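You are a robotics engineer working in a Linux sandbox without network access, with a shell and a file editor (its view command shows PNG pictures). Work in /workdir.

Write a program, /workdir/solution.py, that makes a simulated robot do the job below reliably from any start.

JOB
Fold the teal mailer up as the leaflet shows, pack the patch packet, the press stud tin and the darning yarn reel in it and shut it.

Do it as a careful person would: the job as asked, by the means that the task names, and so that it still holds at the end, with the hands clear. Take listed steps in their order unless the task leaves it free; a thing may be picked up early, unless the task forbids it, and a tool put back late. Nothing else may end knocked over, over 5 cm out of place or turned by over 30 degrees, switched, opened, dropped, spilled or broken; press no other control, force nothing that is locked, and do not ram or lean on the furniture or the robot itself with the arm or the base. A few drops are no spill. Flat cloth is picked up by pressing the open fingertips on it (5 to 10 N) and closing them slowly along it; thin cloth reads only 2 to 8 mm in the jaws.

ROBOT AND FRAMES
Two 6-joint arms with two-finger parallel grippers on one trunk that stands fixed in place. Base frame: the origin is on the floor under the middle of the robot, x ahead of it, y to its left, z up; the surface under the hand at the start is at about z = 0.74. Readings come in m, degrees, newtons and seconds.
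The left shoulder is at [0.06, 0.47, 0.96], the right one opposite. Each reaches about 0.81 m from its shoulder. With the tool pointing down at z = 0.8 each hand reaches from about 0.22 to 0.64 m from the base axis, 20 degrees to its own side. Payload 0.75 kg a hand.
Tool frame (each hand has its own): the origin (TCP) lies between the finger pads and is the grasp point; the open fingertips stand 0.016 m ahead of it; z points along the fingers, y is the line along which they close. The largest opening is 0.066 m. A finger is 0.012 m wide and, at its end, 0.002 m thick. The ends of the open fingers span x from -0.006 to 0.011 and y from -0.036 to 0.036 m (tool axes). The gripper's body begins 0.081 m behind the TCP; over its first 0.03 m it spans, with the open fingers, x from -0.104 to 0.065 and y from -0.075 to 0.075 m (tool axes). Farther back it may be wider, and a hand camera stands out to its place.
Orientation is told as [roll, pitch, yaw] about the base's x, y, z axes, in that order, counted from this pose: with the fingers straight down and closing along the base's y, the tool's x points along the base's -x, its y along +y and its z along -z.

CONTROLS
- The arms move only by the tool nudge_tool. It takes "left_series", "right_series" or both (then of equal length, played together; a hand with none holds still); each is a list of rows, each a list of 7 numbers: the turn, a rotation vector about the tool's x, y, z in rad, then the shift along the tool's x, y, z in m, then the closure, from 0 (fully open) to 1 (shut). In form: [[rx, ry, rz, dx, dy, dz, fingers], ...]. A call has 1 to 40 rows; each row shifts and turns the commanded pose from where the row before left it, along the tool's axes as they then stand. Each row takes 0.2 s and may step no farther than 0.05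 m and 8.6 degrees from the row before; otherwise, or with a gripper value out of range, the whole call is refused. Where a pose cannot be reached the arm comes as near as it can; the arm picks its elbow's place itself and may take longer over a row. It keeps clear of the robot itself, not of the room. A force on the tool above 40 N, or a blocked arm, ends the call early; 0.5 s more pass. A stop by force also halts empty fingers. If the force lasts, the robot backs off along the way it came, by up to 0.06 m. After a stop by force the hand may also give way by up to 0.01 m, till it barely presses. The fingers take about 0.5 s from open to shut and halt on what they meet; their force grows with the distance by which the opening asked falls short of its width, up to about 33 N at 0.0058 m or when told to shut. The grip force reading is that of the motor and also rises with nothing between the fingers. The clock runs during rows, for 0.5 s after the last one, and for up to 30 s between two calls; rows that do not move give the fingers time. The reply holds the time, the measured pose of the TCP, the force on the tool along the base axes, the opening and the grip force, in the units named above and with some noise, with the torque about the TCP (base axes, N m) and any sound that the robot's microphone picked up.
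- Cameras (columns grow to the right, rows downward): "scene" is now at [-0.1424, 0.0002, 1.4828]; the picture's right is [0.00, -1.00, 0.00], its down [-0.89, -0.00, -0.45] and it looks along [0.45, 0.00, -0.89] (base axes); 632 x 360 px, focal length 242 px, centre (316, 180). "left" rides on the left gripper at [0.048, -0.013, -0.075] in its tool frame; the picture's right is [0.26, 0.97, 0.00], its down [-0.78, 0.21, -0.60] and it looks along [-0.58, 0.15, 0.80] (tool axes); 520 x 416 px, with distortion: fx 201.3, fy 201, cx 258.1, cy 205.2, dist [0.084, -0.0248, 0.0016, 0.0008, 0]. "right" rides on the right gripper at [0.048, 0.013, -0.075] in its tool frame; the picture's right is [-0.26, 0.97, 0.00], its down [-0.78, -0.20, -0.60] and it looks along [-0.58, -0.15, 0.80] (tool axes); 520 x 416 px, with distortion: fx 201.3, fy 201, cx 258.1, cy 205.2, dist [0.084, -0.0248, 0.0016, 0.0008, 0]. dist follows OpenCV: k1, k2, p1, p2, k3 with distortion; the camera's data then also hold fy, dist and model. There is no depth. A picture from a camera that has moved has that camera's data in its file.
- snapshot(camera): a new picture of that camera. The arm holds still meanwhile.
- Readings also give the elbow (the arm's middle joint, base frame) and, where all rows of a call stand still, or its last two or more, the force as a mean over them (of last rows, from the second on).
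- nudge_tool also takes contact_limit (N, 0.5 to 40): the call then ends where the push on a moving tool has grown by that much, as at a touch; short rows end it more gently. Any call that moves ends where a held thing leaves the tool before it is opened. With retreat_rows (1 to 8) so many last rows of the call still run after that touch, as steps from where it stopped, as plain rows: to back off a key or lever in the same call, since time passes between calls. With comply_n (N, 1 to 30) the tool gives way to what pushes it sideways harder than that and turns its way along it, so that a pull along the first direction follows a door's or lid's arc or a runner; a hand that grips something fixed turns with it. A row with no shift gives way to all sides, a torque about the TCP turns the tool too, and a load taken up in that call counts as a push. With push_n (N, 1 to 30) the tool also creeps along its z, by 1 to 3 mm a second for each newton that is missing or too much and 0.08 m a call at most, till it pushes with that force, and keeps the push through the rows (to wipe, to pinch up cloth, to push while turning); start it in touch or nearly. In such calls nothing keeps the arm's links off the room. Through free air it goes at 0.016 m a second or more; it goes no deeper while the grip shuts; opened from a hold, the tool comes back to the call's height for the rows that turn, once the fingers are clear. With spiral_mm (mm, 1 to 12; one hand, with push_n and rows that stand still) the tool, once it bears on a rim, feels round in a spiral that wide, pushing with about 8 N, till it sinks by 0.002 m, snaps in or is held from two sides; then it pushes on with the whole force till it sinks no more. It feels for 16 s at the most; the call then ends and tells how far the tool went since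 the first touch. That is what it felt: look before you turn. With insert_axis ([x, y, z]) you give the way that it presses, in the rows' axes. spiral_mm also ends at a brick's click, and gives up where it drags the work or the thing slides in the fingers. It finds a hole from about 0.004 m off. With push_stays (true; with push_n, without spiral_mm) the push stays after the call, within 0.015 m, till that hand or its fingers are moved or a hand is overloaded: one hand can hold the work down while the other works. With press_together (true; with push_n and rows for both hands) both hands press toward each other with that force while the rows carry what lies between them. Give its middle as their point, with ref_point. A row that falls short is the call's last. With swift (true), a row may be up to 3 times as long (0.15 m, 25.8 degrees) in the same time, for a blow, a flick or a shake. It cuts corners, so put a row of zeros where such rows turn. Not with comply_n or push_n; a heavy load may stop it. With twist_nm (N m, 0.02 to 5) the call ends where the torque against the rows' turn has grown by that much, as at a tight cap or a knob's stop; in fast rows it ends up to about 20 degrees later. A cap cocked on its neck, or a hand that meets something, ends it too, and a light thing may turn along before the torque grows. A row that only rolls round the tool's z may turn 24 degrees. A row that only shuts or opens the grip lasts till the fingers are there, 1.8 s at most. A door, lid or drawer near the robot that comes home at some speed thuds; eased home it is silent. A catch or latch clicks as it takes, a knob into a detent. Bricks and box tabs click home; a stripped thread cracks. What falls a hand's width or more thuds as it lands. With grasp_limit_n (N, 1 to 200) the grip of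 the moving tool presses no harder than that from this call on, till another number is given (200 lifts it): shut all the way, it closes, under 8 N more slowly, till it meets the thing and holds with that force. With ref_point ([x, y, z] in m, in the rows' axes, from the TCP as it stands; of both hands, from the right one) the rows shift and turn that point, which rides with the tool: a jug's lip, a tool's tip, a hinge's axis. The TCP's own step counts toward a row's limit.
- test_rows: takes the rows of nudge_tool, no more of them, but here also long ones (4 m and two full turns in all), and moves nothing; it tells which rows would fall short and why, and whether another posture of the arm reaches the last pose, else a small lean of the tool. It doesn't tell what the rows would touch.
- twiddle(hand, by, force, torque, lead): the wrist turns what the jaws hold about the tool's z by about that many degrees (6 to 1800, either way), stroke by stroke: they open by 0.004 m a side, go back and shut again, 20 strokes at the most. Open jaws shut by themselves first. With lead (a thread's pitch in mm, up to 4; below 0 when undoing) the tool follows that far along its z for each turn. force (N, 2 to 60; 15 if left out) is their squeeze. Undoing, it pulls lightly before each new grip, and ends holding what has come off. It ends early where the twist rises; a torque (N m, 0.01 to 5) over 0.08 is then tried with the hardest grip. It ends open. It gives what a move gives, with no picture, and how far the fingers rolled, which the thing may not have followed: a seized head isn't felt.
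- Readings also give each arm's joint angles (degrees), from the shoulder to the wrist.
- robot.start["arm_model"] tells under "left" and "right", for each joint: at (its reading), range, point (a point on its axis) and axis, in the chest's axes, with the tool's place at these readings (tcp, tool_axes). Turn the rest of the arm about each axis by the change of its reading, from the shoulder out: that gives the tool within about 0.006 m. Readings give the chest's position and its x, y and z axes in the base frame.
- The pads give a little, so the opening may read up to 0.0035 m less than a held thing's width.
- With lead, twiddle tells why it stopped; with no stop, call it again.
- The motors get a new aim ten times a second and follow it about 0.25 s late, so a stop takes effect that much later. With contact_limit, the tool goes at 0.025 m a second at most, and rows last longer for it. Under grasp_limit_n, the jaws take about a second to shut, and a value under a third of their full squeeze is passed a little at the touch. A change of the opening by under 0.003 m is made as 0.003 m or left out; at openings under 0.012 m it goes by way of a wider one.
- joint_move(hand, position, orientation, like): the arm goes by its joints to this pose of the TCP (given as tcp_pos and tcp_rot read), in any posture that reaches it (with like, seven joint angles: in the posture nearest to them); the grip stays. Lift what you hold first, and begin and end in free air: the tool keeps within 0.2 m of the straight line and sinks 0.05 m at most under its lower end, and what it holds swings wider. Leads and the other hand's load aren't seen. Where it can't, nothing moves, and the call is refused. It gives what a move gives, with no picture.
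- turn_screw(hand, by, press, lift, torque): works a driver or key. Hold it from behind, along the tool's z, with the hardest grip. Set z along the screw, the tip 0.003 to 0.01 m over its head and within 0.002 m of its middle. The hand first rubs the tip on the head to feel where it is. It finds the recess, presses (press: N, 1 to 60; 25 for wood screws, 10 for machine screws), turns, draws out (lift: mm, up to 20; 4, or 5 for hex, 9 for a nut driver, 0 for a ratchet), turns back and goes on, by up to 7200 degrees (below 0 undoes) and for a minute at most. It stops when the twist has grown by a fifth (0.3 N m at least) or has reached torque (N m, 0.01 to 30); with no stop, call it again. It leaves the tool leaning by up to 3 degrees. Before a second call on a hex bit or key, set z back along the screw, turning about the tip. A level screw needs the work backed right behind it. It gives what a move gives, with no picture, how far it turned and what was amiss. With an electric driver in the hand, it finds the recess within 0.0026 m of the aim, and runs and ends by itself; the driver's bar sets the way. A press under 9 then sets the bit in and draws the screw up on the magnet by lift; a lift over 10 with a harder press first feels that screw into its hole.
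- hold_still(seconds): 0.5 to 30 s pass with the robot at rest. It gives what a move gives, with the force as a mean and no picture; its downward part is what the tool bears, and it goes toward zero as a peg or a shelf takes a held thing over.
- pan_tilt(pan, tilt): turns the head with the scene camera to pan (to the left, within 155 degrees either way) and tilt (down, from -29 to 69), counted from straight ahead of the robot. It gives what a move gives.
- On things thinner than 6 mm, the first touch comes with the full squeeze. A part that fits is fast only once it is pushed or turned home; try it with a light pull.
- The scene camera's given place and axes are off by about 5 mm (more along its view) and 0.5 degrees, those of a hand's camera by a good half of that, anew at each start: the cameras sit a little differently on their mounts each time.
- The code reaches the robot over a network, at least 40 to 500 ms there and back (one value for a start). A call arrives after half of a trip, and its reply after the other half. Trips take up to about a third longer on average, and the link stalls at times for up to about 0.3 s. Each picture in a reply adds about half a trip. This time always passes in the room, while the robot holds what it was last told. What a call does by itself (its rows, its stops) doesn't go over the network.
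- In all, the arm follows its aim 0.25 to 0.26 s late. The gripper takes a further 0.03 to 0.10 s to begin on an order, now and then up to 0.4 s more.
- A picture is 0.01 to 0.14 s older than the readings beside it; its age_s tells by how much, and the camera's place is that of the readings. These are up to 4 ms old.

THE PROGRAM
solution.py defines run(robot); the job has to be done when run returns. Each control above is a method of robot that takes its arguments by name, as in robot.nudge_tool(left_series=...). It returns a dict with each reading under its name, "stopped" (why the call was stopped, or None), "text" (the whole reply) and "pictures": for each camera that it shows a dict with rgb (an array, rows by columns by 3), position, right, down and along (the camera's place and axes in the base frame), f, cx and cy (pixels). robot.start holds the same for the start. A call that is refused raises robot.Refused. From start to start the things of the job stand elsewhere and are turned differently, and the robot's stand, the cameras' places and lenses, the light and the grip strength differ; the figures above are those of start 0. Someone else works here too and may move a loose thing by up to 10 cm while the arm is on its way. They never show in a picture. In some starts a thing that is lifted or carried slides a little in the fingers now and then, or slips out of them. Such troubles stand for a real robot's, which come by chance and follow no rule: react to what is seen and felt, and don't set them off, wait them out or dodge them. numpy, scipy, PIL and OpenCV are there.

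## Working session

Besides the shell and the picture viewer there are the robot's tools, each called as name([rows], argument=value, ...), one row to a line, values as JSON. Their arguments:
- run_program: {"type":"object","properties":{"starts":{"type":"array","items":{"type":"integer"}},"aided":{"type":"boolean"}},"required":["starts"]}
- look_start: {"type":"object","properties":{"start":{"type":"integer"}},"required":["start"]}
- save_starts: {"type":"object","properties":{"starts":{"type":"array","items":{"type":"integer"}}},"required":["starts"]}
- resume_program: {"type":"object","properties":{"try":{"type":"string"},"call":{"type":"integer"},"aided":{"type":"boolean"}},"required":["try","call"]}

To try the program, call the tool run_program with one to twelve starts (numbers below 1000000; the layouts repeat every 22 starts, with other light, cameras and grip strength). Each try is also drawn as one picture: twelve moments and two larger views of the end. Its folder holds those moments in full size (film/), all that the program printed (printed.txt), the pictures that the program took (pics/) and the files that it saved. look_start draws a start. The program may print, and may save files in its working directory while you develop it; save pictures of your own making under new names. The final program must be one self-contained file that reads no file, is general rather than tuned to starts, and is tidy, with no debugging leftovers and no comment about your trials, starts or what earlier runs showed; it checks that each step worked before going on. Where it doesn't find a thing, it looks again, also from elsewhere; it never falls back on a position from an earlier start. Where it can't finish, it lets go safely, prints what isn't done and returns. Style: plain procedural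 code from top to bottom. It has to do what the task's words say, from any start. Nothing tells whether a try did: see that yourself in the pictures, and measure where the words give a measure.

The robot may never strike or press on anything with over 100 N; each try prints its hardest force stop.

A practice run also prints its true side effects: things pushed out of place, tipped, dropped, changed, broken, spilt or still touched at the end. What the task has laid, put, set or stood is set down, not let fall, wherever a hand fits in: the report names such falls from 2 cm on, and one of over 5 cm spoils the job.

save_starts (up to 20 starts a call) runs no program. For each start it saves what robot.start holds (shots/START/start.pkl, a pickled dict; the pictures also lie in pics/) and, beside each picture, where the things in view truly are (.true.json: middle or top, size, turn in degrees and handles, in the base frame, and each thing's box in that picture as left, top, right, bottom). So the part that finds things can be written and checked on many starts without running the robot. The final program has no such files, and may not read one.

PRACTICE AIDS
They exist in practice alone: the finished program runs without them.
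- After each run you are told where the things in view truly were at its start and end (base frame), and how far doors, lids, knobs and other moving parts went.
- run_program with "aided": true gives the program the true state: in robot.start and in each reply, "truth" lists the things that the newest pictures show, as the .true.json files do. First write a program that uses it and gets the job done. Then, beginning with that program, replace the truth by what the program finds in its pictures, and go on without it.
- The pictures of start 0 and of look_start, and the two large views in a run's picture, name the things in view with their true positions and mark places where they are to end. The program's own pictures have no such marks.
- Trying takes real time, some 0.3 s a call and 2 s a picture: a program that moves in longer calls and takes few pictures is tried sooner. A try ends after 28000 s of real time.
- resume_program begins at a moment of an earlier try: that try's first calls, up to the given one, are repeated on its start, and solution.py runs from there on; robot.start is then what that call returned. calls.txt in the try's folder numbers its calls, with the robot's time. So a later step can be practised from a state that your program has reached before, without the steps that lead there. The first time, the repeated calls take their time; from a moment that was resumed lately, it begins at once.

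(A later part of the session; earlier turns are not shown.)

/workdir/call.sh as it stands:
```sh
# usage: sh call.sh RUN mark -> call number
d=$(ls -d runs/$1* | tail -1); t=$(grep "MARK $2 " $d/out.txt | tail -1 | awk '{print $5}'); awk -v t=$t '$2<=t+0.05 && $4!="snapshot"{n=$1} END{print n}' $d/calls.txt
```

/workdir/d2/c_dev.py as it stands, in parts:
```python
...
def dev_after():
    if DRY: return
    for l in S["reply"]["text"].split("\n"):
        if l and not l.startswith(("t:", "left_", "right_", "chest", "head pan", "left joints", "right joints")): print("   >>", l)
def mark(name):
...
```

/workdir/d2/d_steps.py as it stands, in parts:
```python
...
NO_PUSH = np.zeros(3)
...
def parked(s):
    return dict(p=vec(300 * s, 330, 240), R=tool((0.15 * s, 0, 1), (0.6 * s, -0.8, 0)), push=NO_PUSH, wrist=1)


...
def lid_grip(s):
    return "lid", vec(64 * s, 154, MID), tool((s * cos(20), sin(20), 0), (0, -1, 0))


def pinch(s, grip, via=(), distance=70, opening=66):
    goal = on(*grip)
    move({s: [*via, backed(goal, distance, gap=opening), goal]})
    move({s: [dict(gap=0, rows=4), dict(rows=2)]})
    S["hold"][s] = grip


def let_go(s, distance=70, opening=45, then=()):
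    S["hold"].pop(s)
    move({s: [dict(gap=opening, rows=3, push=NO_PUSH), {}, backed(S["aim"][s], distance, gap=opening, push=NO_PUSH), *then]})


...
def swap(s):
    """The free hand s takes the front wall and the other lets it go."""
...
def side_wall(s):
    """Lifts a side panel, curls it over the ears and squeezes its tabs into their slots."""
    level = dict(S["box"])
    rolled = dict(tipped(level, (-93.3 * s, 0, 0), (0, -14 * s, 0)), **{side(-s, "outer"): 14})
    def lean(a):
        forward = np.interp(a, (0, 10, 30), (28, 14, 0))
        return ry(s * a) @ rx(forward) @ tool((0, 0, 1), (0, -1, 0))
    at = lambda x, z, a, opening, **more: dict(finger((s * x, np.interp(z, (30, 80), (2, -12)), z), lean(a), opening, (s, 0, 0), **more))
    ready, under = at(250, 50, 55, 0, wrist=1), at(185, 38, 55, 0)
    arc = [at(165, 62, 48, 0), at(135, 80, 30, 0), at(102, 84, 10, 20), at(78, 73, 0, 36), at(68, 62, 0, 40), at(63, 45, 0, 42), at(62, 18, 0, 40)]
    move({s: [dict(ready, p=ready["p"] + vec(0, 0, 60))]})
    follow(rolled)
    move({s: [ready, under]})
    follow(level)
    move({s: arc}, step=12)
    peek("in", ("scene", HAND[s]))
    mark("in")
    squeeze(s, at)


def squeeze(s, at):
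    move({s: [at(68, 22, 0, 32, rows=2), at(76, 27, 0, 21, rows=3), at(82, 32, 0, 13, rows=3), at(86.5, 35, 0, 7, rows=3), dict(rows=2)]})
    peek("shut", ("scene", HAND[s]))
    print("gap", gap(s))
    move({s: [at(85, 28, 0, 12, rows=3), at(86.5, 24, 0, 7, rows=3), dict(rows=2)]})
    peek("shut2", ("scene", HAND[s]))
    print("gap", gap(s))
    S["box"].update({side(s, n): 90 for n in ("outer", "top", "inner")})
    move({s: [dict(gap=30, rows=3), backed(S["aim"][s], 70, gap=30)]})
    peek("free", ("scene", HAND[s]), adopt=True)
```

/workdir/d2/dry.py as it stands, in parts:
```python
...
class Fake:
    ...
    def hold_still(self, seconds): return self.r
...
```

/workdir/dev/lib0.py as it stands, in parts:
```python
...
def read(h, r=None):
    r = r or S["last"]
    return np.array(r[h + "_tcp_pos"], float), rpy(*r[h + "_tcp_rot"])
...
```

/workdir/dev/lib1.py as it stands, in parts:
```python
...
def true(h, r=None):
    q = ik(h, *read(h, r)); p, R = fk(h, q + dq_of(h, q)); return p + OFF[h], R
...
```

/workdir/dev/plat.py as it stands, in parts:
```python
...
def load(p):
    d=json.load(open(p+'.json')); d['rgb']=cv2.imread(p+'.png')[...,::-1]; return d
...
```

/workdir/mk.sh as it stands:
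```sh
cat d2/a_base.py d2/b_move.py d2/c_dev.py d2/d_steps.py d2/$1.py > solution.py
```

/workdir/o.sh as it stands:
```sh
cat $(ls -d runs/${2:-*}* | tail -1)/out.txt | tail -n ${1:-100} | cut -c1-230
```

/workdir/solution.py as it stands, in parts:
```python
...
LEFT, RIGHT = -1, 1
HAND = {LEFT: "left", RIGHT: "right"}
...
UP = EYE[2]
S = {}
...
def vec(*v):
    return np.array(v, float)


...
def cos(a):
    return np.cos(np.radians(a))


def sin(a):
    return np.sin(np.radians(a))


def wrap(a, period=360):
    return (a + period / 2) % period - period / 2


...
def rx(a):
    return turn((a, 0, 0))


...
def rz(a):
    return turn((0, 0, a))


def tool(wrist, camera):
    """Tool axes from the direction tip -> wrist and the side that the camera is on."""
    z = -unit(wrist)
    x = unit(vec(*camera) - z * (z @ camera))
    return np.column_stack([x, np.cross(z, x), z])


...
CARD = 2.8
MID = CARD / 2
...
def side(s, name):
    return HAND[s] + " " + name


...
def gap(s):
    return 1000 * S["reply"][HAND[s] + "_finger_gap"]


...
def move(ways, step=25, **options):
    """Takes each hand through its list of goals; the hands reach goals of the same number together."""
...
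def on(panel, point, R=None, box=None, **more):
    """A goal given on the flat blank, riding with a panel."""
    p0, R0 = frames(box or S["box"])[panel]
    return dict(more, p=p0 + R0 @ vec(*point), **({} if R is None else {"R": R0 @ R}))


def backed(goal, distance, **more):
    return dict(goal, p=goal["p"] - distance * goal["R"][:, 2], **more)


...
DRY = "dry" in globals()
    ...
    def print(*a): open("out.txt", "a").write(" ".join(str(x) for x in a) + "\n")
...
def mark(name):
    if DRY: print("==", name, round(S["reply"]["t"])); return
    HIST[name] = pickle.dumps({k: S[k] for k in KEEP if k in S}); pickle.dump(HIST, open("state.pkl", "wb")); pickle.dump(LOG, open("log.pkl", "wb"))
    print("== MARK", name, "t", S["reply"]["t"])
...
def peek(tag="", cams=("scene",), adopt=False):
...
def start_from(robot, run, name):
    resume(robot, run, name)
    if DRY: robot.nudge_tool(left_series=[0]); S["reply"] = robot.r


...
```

View /workdir/v/a.png

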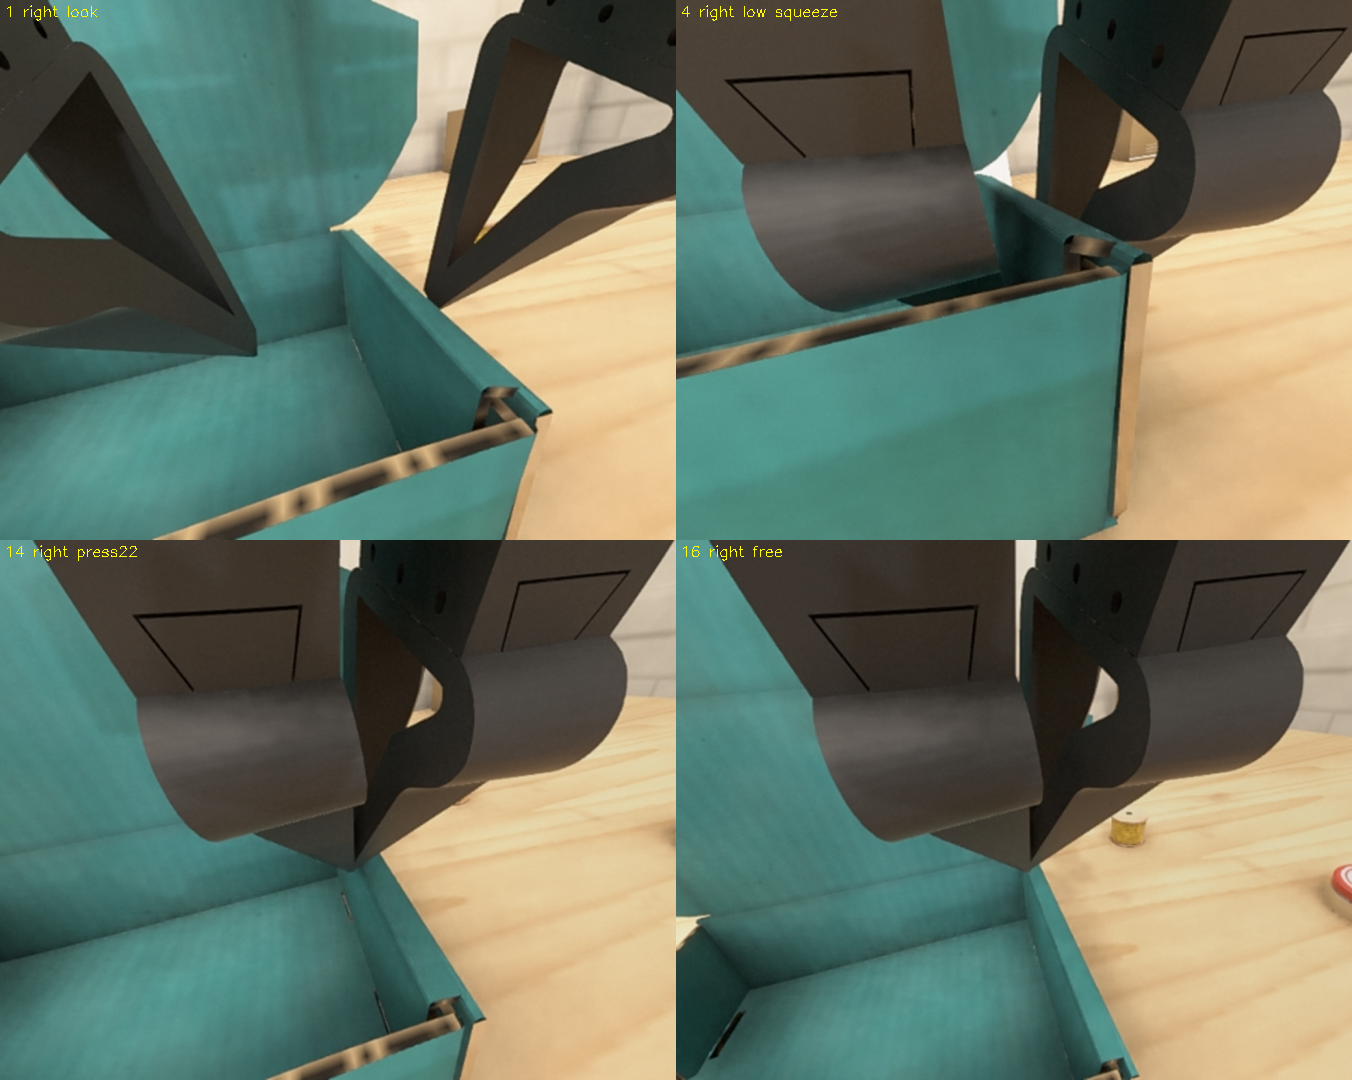

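```bash
cd /workdir
python3 - <<'E'
s=open('d2/d_steps.py').read()
old=s[s.index("    peek(\"in\", (\"scene\", HAND[s]))"):]
s=s.replace(old,'''    peek("in", ("scene", HAND[s]))
    move({s: [at(68, 22, 0, 32, rows=2), at(76, 27, 0, 21, rows=3), at(82, 32, 0, 13, rows=3), at(86.5, 35, 0, 7, rows=3), dict(rows=2)]})
    print("gap", gap(s))
    S["box"].update({side(s, n): 90 for n in ("outer", "top", "inner")})
    move({s: [at(84, 28, 0, 12, rows=3), at(76, 28, 0, 28, rows=2), at(76, 80, 0, 28)]})
    peek("rolled", ("scene", HAND[s]), adopt=True)
    press = lambda z, **more: on("base", (68 * s, 0, z), lean(52), gap=0, **more)
    move({s: [at(85, 85, 20, 0), press(70), press(57, rows=2), press(57, push=-16 * UP, rows=4), dict(rows=2)]})
    peek("pressed", ("scene", HAND[s]))
    move({s: [press(60, push=NO_PUSH, rows=2), on("base", (110 * s, 0, 110))]})
    peek("free", ("scene",), adopt=True)


ITEMS = {"patch packet": (LEFT, (-43, 6), 44, 18), "press stud tin": (RIGHT, (40, 19), 48, 20), "darning yarn reel": (RIGHT, (4, -18), 34, 30)}


def pack(name):
    s, (x, y), width, height = ITEMS[name]
    R = rx(19 + 0.42 * y) @ tool((0, 0, 1), (0, 1, 0))
    p, yaw, _ = S["trueitems"][name] if not DRY else (vec(250 * s, 420, 0), 0, 0)
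    yaw = wrap(yaw, 180) if name == "patch packet" else 0
    z = height / 2 - 2
    take = lambda up, **more: dict(more, p=vec(p[0], p[1], z + up), R=rz(yaw) @ R)
    put = lambda up, dy=0, **more: on("base", (x, y + dy, CARD + z + up), R, **more)
    move({s: [take(110, gap=66, wrist=1), take(35), take(0, rows=3)]})
    move({s: [dict(gap=0, rows=5), dict(rows=2)]}, grasp_limit_n=10)
    print(name, "gap", gap(s))
    peek("grasp", (HAND[s],))
    move({s: [take(95), put(85, -12, wrist=1), put(25, -3), put(0, rows=4), dict(rows=2)]})
    peek("put", ("scene", HAND[s]))
    move({s: [dict(gap=width + 7, rows=4), put(30, -3), put(85, -15)]})
    move({s: [parked(s)]}, grasp_limit_n=200)
    b = peek("packed", ("scene",), adopt=True)
    if not DRY:
        p, yaw, tilt = S["trueitems"][name]
        print(name, b["R"].T @ (p - b["p"]), yaw, tilt)


def flap_finger(point, R, opening, **more):
    """Like finger, on the lid: the first fingertip at a point, the second one behind it."""
    return on("lid", vec(*point) - UP * opening / 2, R, gap=opening, **more)


def wing(s):
    R = tool((s * cos(8), sin(8), 0), (0, -1, 0))
    at = lambda x, h, opening, **more: flap_finger((s * x, 172, MID + h), R, opening, **more)
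    ready = at(116, -14, 0)
    move({s: [backed(ready, 40, wrist=1), ready, at(116, 0, 0), at(112, 16, 0), at(100, 28, 10), at(84, 33, 34), at(67, 31, 42), at(55, 22, 32), at(52, 10, 13, rows=2)]})
    peek("wing", ("scene", HAND[s]))
    S["hold"][s] = ("lid", vec(52 * s, 172, 4), R)
    return [at(58, 26, 34), at(80, 34, 44), at(112, 30, 40), at(170, 30, 40)]


def tuck():
    R = tool((-0.25, 1, 0), (-1, 0, 0))
    at = lambda y, h, opening, **more: flap_finger((-12, y, MID + h), R, opening, **more)
    ready = at(254, -14, 0)
    move({LEFT: [backed(ready, 35, wrist=1), ready, at(254, 0, 0), at(248, 18, 0), at(235, 30, 10), at(218, 35, 36), at(200, 33, 44), at(187, 24, 34), at(184, 10, 13, rows=2), at(184, 4, 0, rows=2)]})
    S["reply"] = S["robot"].hold_still(seconds=4)
    print("gap", gap(LEFT))
    peek("tuck", ("scene", "left"))
    move({LEFT: [at(190, 26, 34), at(212, 36, 46), at(245, 30, 40), at(275, 30, 40)]})
    peek("free", ("scene", "left"), adopt=True)
''')
open('d2/d_steps.py','w').write(s)
E
cat > d2/r9.py <<'E'
def run(robot):
    start_from(robot, "027", "pressed")
    peek("start", adopt=True)
    if DRY: S["box"].update({side(RIGHT, n): 90 for n in ("outer", "top", "inner")})
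    swap(RIGHT)
    mark("swap2")
    side_wall(LEFT)
    let_go(RIGHT, 70, opening=30)
    move({s: [parked(s)] for s in HAND})
    peek("tray", ("scene", "left", "right"), adopt=True)
    mark("tray")
    for name in ITEMS:
        pack(name)
    mark("packed")
    pinch(RIGHT, lid_grip(RIGHT), via=[backed(on(*lid_grip(RIGHT)), 90, gap=50, wrist=1)], opening=50)
    tuck()
    mark("tuck")
    if DRY: S["box"]["tuck"] = 105
    move({LEFT: [on("base", (-150, 30, 230)), on("base", (-200, 60, 160), wrist=1)]})
    out_left = wing(LEFT)
    let_go(RIGHT, 80, opening=30)
    out_right = wing(RIGHT)
    S["reply"] = robot.hold_still(seconds=3.5)
    S["hold"].clear()
    move({LEFT: out_left, RIGHT: out_right})
    peek("wings", ("scene", "left", "right"), adopt=True)
    mark("wings")
E
sh mk.sh r9; python3 d2/dry.py solution.py | cut -c1-170; sh call.sh 027 pressed
```

```text
  f0-20 pinch:421 hands=18(@0) Rbody=16(bump/tuck@6) Rfing=1(Rtop@20)
  f21-26 pinch:422 hands=22(@0) Rfing=0(front@3)
  f27-40 let_go:428 hands=22(@0) Lfing=-1(front@0)
  f41-42 square_up:457 Rfing=0(Rinner@0)
== swap2 13
  f56-58 side_wall:537 Rbody=7(cam/Rtop@0)
  f65-67 side_wall:539 Rbody=7(cam/Rtop@1) Rfing=0(Rinner@2)
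  f68-87 side_wall:540 hands=18(@16) Lbody=18(bump/Lwing@19) Lfing=3(front@19)
  f88-100 side_wall:542 hands=21(@2) Lfing=-2(Lfe@10)
gap 7.0
  f101-108 side_wall:545 hands=22(@7) Lfing=-1(Lfe@0)
  f109-125 side_wall:548 Lbody=17(bump/tuck@1) Lfing=-0(Linner@10)
  f126-130 side_wall:550 Lfing=1(Linner@0)
  f131-137 let_go:428 Rfing=-0(Rtop@2)
== tray 43
patch packet gap 2.2
  f206-214 pack:571 Lfing=-2(Ltop@3)
press stud tin gap 2.2
  f270-291 pack:569 Rbody=17(cam/lid@19)
  f292-300 pack:571 Rbody=17(cam/lid@0) Rfing=-3(Rtop@3)
darning yarn reel gap 2.2
== packed 107
  f428-433 pinch:422 Rfing=-1(Rwing@3)
  f434-458 tuck:598 Lbody=3(rail/tuck@24) Lfing=-4(tuck@24) Lreach=1
gap 2.2
  f459-464 tuck:602 Lbody=9(rail/tuck@0) Lreach=16
== tuck 121
  f475-496 wing:588 Lbody=17(rail/Lwing@21) Lfing=-0(Lwing@17)
  f497-504 let_go:428 Rfing=2(Rwing@0)
  f505-516 wing:588 Rbody=17(rail/Rwing@11) Rfing=-1(Rwing@4)
== wings 137
133
```

```bash
cd /workdir && sed -i 's/(-43, 6)/(-41, 6)/; s/(40, 19)/(38, 19)/; s/(4, -18)/(5, -19)/; s/gap=width + 7/gap=width + 6/; s/R = tool((-0.25, 1, 0), (-1, 0, 0))/R = tool((-0.55, 1, 0), (-1, 0, 0))/; s/flap_finger((-12, y, MID + h)/flap_finger((-10, y, MID + h)/' d2/d_steps.py && sh mk.sh r9; python3 d2/dry.py solution.py | cut -c1-170 | tail -12
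```

```text
  f292-300 pack:571 Rbody=17(cam/lid@0) Rfing=-0(Rtop@3)
darning yarn reel gap 2.2
== packed 107
  f428-433 pinch:422 Rfing=-1(Rwing@3)
  f434-457 tuck:598 Lbody=-3(rail/tuck@22) Lfing=-4(lid@23)
gap 2.2
  f458-463 tuck:602 Lbody=2(rail/tuck@0)
== tuck 121
  f474-492 wing:588 Lbody=17(rail/Lwing@18) Lfing=-0(Lwing@14)
  f493-500 let_go:428 Rfing=2(Rwing@0)
  f501-512 wing:588 Rbody=17(rail/Rwing@11) Rfing=-1(Rwing@4)
== wings 136
```

resume_program(try="027_start6", call=133, aided=true)

```text
start 6: the program ran to its end; ended at 339 s after 78 calls; force stops 1, the hardest at 40 N; side effects: mk patches was dropped, not set down; patch packet was let fall 6 cm into its place; picture: runs/028_start6/film.png
truly, at the start (base frame, m): teal mailer middle [0.371, -0.022, 0.741], turned -92.0 degrees; patch packet middle [0.523, 0.274, 0.749], turned 18.0 degrees; teal mailer inside top [0.375, -0.022, 0.743], turned -92.0 degrees; press stud tin middle [0.378, -0.311, 0.75], turned -125.0 degrees; darning yarn reel middle [0.505, -0.221, 0.755], turned -123.0 degrees; teal mailer right front ear middle [0.286, -0.133, 0.741], turned to -0.0 degrees (shut 90.0, open 0.0); teal mailer right outer wall middle [0.367, -0.144, 0.741], turned to -0.0 degrees (shut 90.0, open 0.0); teal mailer right wall top middle [0.367, -0.176, 0.741], turned to 0.0 degrees (shut 90.0, open 0.0); teal mailer right inner wall middle [0.366, -0.208, 0.741], turned to 0.0 degrees (shut 90.0, open 0.0); teal mailer left outer wall middle [0.375, 0.101, 0.741], turned to -0.0 degrees (shut 90.0, open 0.0); teal mailer left front ear middle [0.293, 0.094, 0.741], turned to -0.0 degrees (shut 90.0, open 0.0); teal mailer left wall top middle [0.376, 0.133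, 0.741], turned to 0.0 degrees (shut 90.0, open 0.0); teal mailer right back ear middle [0.449, -0.138, 0.741], turned to 0.0 degrees (shut 90.0, open 0.0); teal mailer front wall middle [0.288, -0.019, 0.741], turned to 0.0 degrees (shut 90.0, open 0.0); teal mailer left inner wall middle [0.377, 0.165, 0.741], turned to 0.0 degrees (shut 90.0, open 0.0); teal mailer left back ear middle [0.456, 0.09, 0.741], turned to 0.0 degrees (shut 90.0, open 0.0)
truly, at the end (base frame, m): teal mailer middle [0.356, -0.005, 0.742], turned -56.0 degrees; patch packet middle [0.396, 0.094, 0.749], turned -38.0 degrees; teal mailer inside top [0.359, -0.003, 0.743], turned -56.0 degrees; press stud tin middle [0.41, -0.036, 0.753], turned -92.0 degrees; darning yarn reel middle [0.362, -0.152, 0.755], turned -80.0 degrees; teal mailer right lid wing middle [0.426, -0.082, 0.836], turned to -0.9 degrees (shut 90.0, open 0.0); teal mailer right wall top middle [0.405, -0.08, 0.799], turned to 95.0 degrees (shut 90.0, open 0.0); teal mailer right outer wall middle [0.407, -0.083, 0.771], turned to 89.5 degrees (shut 90.0, open 0.0); teal mailer right inner wall middle [0.403, -0.077, 0.77], turned to 84.3 degrees (shut 90.0, open 0.0); teal mailer left lid wing middle [0.313, 0.09, 0.837], turned to -6.2 degrees (shut 90.0, open 0.0); teal mailer left wall top middle [0.306, 0.07, 0.799], turned to 94.0 degrees (shut 90.0, open 0.0); teal mailer left outer wall middle [0.304, 0.073, 0.771], turned to 89.5 degrees (shut 90.0, open 0.0); teal mailer lid middle [0.369, 0.004, 0.835], turned to 47.0 degrees (shut 90.0, open 0.0); teal mailer left inner wall middle [0.308, 0.067, 0.771], turned to 85.3 degrees (shut 90.0, open 0.0); teal mailer tuck flap middle [0.321, -0.028, 0.888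], turned to 1.6 degrees (shut 90.0, open 0.0); teal mailer front wall middle [0.31, -0.035, 0.77], turned to 89.5 degrees (shut 90.0, open 0.0)
truly, parts that move: teal mailer right front ear turns from 90 (shut) to 0 (open) degrees: -0 at the start, -0 to 89.5 on the way, 89.5 at the end; teal mailer right outer wall turns from 90 (shut) to 0 (open) degrees: -0 at the start, -0 to 90 on the way, 89.5 at the end; teal mailer right wall top turns from 90 (shut) to 0 (open) degrees: 0 at the start, 0 to 95.9 on the way, 95 at the end; teal mailer right inner wall turns from 90 (shut) to 0 (open) degrees: 0 at the start, 0 to 110.5 on the way, 84.3 at the end; teal mailer left outer wall turns from 90 (shut) to 0 (open) degrees: -0 at the start, -0 to 90.2 on the way, 89.5 at the end; teal mailer left front ear turns from 90 (shut) to 0 (open) degrees: -0 at the start, -0 to 94.7 on the way, 89.5 at the end; teal mailer left wall top turns from 90 (shut) to 0 (open) degrees: 0 at the start, 0 to 98.7 on the way, 94 at the end; teal mailer right back ear turns from 90 (shut) to 0 (open) degrees: 0 at the start, 0 to 89.5 on the way, 89.5 at the end
```

```bash
cd /workdir && sh o.sh 100 028 | grep -v "^ *hold"
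```

```text
start #0 t 184 p [  8.8 385.2   1.7] r [-0.3  0.8 -1.2] front=90 back=88 lid=4 Lfe=95 Rfe=90 Lbe=93? Rbe=91? Router=90 Rtop=83 Rinner=96
swapped #2 t 195 p [  7.4 386.3   1.4] r [-0.4  0.6 -0.4] front=90 back=88 lid=4 Lfe=95 Rfe=90 Lbe=93? Rbe=91? Router=90 Rtop=83 Rinner=96
squared #3 t 196 p [ -0.3 380.9   0.6] r [-0.4 -0.2 -0.1] front=89 back=88 lid=4 Lfe=95 Rfe=90 Lbe=93? Rbe=91? Router=90 Rtop=83 Rinner=96
== MARK swap2 t 196.4
in #5 t 209 p [ -0.2 383.9   0.1] r [ 0.3 -0.1 -1. ] front=89 back=88 lid=4 Lfe=94 Rfe=90 Lbe=93? Rbe=91? Louter=90 Router=90 Ltop=99 Rtop=83 Linner=50 Rinner=96
gap 8.8
rolled #7 t 216 p [ -5.4 382.4   2.3] r [0.  1.3 0.2] front=89 back=88 lid=5 Lfe=90 Rfe=90 Lbe=93? Rbe=90 Louter=90 Router=90 Ltop=78 Rtop=83 Linner=101 Rinner=96
   >> heard: click, click
pressed #9 t 220 p [ -5.2 381.9   0.8] r [-0.1 -0.4  0.6] front=89 back=89 lid=5? Lfe=89 Rfe=90 Lbe=93? Rbe=90 Louter=89 Router=90 Ltop=85 Rtop=83 Linner=94 Rinner=96
free #10 t 222 p [ -5.3 381.9   0.8] r [-0.1 -0.3  0.7] front=89 back=89 lid=5? Lfe=90 Rfe=90 Lbe=93? Rbe=90 Louter=90 Router=90 Ltop=86 Rtop=83 Linner=93 Rinner=96
tray #13 t 228 p [ -1.4 380.6   0. ] r [ 0.1 -0.   1. ] front=88 back=89 lid=5 Lfe=90 Rfe=90 Lbe=93? Rbe=90 Louter=90 Router=90 Ltop=86 Rtop=83 Linner=93 Rinner=96
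== MARK tray t 228.1
patch packet gap 42.8
grasp #14 t 237 p [ -1.2 380.6  -0. ] r [ 0.1 -0.   1. ] front=89 back=89 lid=5 Lfe=90? Rfe=90? Lbe=93? Rbe=90? Louter=90? Router=90 Ltop=86 Rtop=83 Linner=93 Rinner=96
   >> stops so far: 1, the hardest at 40 N
   >> stopped in row 23 (left hand): the force on the tool passed its limit at 40 N (the readings are from after the stop); the commanded pose is now the measured one
put #16 t 243 p [127.8 362.6  15.7] r [-16.   -4.6  31. ] front=90 back=90 lid=38 Lfe=90? Rfe=90? Lbe=93? Rbe=90? Lwing=13 Rwing=-2 Louter=90 Router=90? Ltop=95 Rtop=84 Linner=85 Rinner=95
   >> stops so far: 1, the hardest at 40 N
   >> stops so far: 1, the hardest at 40 N
packed #17 t 250 p [126.  376.1   0.2] r [ 0.  -0.  38.4] front=90 back=90 lid=18 Lfe=90? Rfe=90? Lbe=93? Rbe=90? Lwing=3 Louter=90? Router=90 Ltop=95 Rtop=84 Linner=85 Rinner=95
patch packet [-106.1  104.4    8.8] 2.0 0
   >> stops so far: 1, the hardest at 40 N
   >> stops so far: 1, the hardest at 40 N
press stud tin gap 46.5
grasp #18 t 260 p [125.9 376.1   0.2] r [ 0.   0.1 38.4] front=90 back=90 lid=18 Lfe=90? Rfe=90 Lbe=93? Rbe=90? Lwing=3? Louter=90 Router=90 Ltop=95 Rtop=84 Linner=85? Rinner=95
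   >> stops so far: 1, the hardest at 40 N
put #20 t 265 p [127.1 377.4   0.2] r [ 0.1 -0.1 39.1] front=90 back=90 lid=15 Lfe=90 Rfe=90 Lbe=90 Rbe=90? Lwing=3 Louter=90 Router=90 Ltop=95 Rtop=84 Linner=85 Rinner=95
   >> stops so far: 1, the hardest at 40 N
   >> stops so far: 1, the hardest at 40 N
packed #21 t 274 p [131.  378.2   0.2] r [ 0.1  0.  40.9] front=90 back=90 lid=14 Lfe=90 Rfe=90? Lbe=90? Rbe=90? Lwing=3 Louter=90? Router=90 Ltop=95 Rtop=84 Linner=85? Rinner=95
press stud tin [36.3 16.  12.8] -84.0 0
   >> stops so far: 1, the hardest at 40 N
   >> stops so far: 1, the hardest at 40 N
darning yarn reel gap 32.800000000000004
grasp #22 t 284 p [ 80.5 405.2  44. ] r [-39.3  -8.6  43. ] front=90 back=89 lid=83 Lfe=90? Rfe=90? Lbe=90? Rbe=90? Lwing=-20 Rwing=-19 Louter=90 Router=89 Ltop=95 Rtop=96 Linner=85? Rinner=83
   >> stops so far: 1, the hardest at 40 N
put #24 t 288 p [ 11.7 359.7  10.2] r [-1.4  6.2 31.3] front=90 back=89 lid=46 Lfe=90? Rfe=90 Lbe=90? Rbe=90? Lwing=-6 Rwing=-6 Louter=90 Router=90 Ltop=95 Rtop=95 Linner=85? Rinner=84
   >> stops so far: 1, the hardest at 40 N
   >> stops so far: 1, the hardest at 40 N
packed #25 t 297 p [ 11.7 359.8  10.1] r [-1.3  6.2 31.3] front=90 back=89 lid=46 Lfe=90? Rfe=90 Lbe=90? Rbe=90? Lwing=-6 Rwing=-6 Louter=90 Router=90 Ltop=95 Rtop=95 Linner=85? Rinner=84
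darning yarn reel [119.8 -70.9  18.6] -80.0 0
== MARK packed t 297.4
   >> stops so far: 1, the hardest at 40 N
   >> stops so far: 1, the hardest at 40 N
   >> stops so far: 1, the hardest at 40 N
gap 0.0
tuck #27 t 319 p [  0.2 355.1   9.5] r [-1.6  5.6 32.6] front=90 back=90 lid=54 tuck=8 Lfe=90? Rfe=90 Lbe=90? Rbe=90? Lwing=-6 Rwing=-2 Louter=90 Router=90 Ltop=95? Rtop=95 Linner=85? Rinner=84
   >> stops so far: 1, the hardest at 40 N
free #29 t 322 p [  6.1 355.2   4.5] r [-0.7  2.7 34. ] front=90 back=90 lid=49 tuck=2 Lfe=90? Rfe=90 Lbe=90? Rbe=90? Lwing=-6? Rwing=4 Louter=90? Router=90 Ltop=95? Rtop=95 Linner=85? Rinner=84
== MARK tuck t 321.5
   >> stops so far: 1, the hardest at 40 N
   >> left hand out of reach, approached as far as the arm can: row 8 (row 8: the arm would meet the robot's body; short by 0.006 m and 4.0 degrees)
   >> stops so far: 1, the hardest at 40 N
wing #31 t 327 p [  5.  355.9   5.2] r [-0.6  3.2 33.5] front=90 back=90 lid=48 tuck=2 Lfe=90? Rfe=90 Lbe=90? Rbe=90 Lwing=-6 Rwing=4 Louter=90? Router=90 Ltop=94 Rtop=95 Linner=85? Rinner=84
   >> stops so far: 1, the hardest at 40 N
   >> right hand out of reach, approached as far as the arm can: row 2 (row 2: joint 6 at its end (1 is at the shoulder); short by 0.009 m and 5.0 degrees)
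   >> stops so far: 1, the hardest at 40 N
wing #33 t 332 p [  4.9 355.7   0.1] r [ 0.1  0.1 33.5] front=90 back=90 lid=47 tuck=2 Lfe=90? Rfe=90 Lbe=90? Rbe=90 Lwing=-6 Louter=90 Router=90 Ltop=94 Rtop=95 Linner=85 Rinner=84
   >> left hand out of reach, approached as far as the arm can: row 1 (row 1: the arm would meet the robot's body; short by 0.023 m and 7.0 degrees)
   >> stops so far: 1, the hardest at 40 N
wings #36 t 338 p [  5.  355.6   0. ] r [ 0.1  0.1 33.5] front=90 back=90 lid=47 tuck=2 Lfe=90? Rfe=90? Lbe=90? Rbe=90 Lwing=-6 Louter=90 Router=90 Ltop=94 Rtop=95 Linner=85 Rinner=84
== MARK wings t 337.9
```

```bash
cd /workdir
python3 - <<'E'
s=open('d2/d_steps.py').read()
s=s.replace('''move({s: [take(95), put(85, -12, wrist=1), put(25, -3),''','''move({s: [take(95), dict(p=vec(270 * s, p[1], 110)), dict(p=vec(250 * s, 360, 110), R=R, wrist=1), put(85, -20), put(25, -3),''')
s=s.replace('''put(85, -15)]})''','''put(85, -20), dict(p=vec(240 * s, 360, 120))]})''')
s=s.replace('''move({s: [parked(s)]}, grasp_limit_n=200)''','''move({s: [dict(p=vec(280 * s, 370, 150))]}, grasp_limit_n=200)''')
s=s.replace('''(vec(250 * s, 420, 0), 0, 0)''','''dict(p=(vec(-274, 523, 0), 18, 0), t=(vec(311, 378, 0), 0, 0), y=(vec(221, 505, 0), 0, 0))[dict(pa="p", pr="t", da="y")[name[:2]]]''')
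open('d2/d_steps.py','w').write(s)
s=open('d2/c_dev.py').read()
s=s.replace('"left joints", "right joints")','"left joints", "right joints", "stops so far")')
open('d2/c_dev.py','w').write(s)
s=open('d2/r9.py').read()
a=s.index('    start_from'); b=s.index('    for name in ITEMS')
s=s[:a]+'    start_from(robot, "028", "tray")\n    peek("start", adopt=True)\n'+s[b:]
open('d2/r9.py','w').write(s)
E
sh mk.sh r9; python3 d2/dry.py solution.py | cut -c1-170; sh call.sh 028 tray; grep -o "patch packet.\{0,200\}" shots/6/pics/000_scene.true.json | head -2; python3 -c "
import json;print([t for t in json.load(open('shots/6/pics/000_scene.true.json')) if 'mailer' not in t['name']] if isinstance(json.load(open('shots/6/pics/000_scene.true.json')),list) else 0)"
```

```text
patch packet gap 2.2
  f31-60 pack:569 Lbody=13(cam/lid@27)
  f61-77 pack:571 Lbody=13(cam/lid@0) Lfing=0(Linner@3)
press stud tin gap 2.2
  f116-141 pack:569 Rbody=11(cam/lid@23)
  f142-159 pack:571 Rbody=11(cam/lid@0) Rfing=0(Rtop@3)
darning yarn reel gap 2.2
== packed 60
  f255-260 pinch:422 Rfing=-1(Rwing@3)
  f261-287 tuck:598 Lbody=-3(rail/tuck@26) Lfing=-4(tuck@26)
gap 2.2
  f288-293 tuck:602 Lbody=2(rail/tuck@0)
== tuck 75
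  f304-323 wing:588 Lbody=17(rail/Lwing@19) Lfing=-0(Lwing@15)
  f324-331 let_go:428 Rfing=3(Rwing@0)
  f332-343 wing:588 Rbody=17(rail/Rwing@11) Rfing=-1(Rwing@4)
== wings 90
159
patch packet", "centre": [0.523, 0.274, 0.749], "size": [0.07, 0.044, 0.018], "yaw": 18.0, "tilt": 0, "foot_top_z": [0.74, 0.758], "box": [192, 176, 209, 195]}, {"name": "teal mailer inside", "top": [0.375, -0.02
0
```

```bash
cd /workdir && ls && wc -l d2/*.py
```

```text
call.sh
d2
dev
hp.py
lv.py
mk.sh
o.sh
pics
runs
sh.py
shots
solution.py
start0
tr.py
v
  185 d2/a_base.py
  142 d2/b_move.py
   64 d2/c_dev.py
  212 d2/d_steps.py
   91 d2/dry.py
    9 d2/q.py
   11 d2/r1.py
   29 d2/r2.py
   16 d2/r3.py
    6 d2/r4.py
   21 d2/r5.py
   22 d2/r6.py
   14 d2/r7.py
    5 d2/r8.py
   19 d2/r9.py
    9 d2/t1.py
    5 d2/t2.py
  860 total
```

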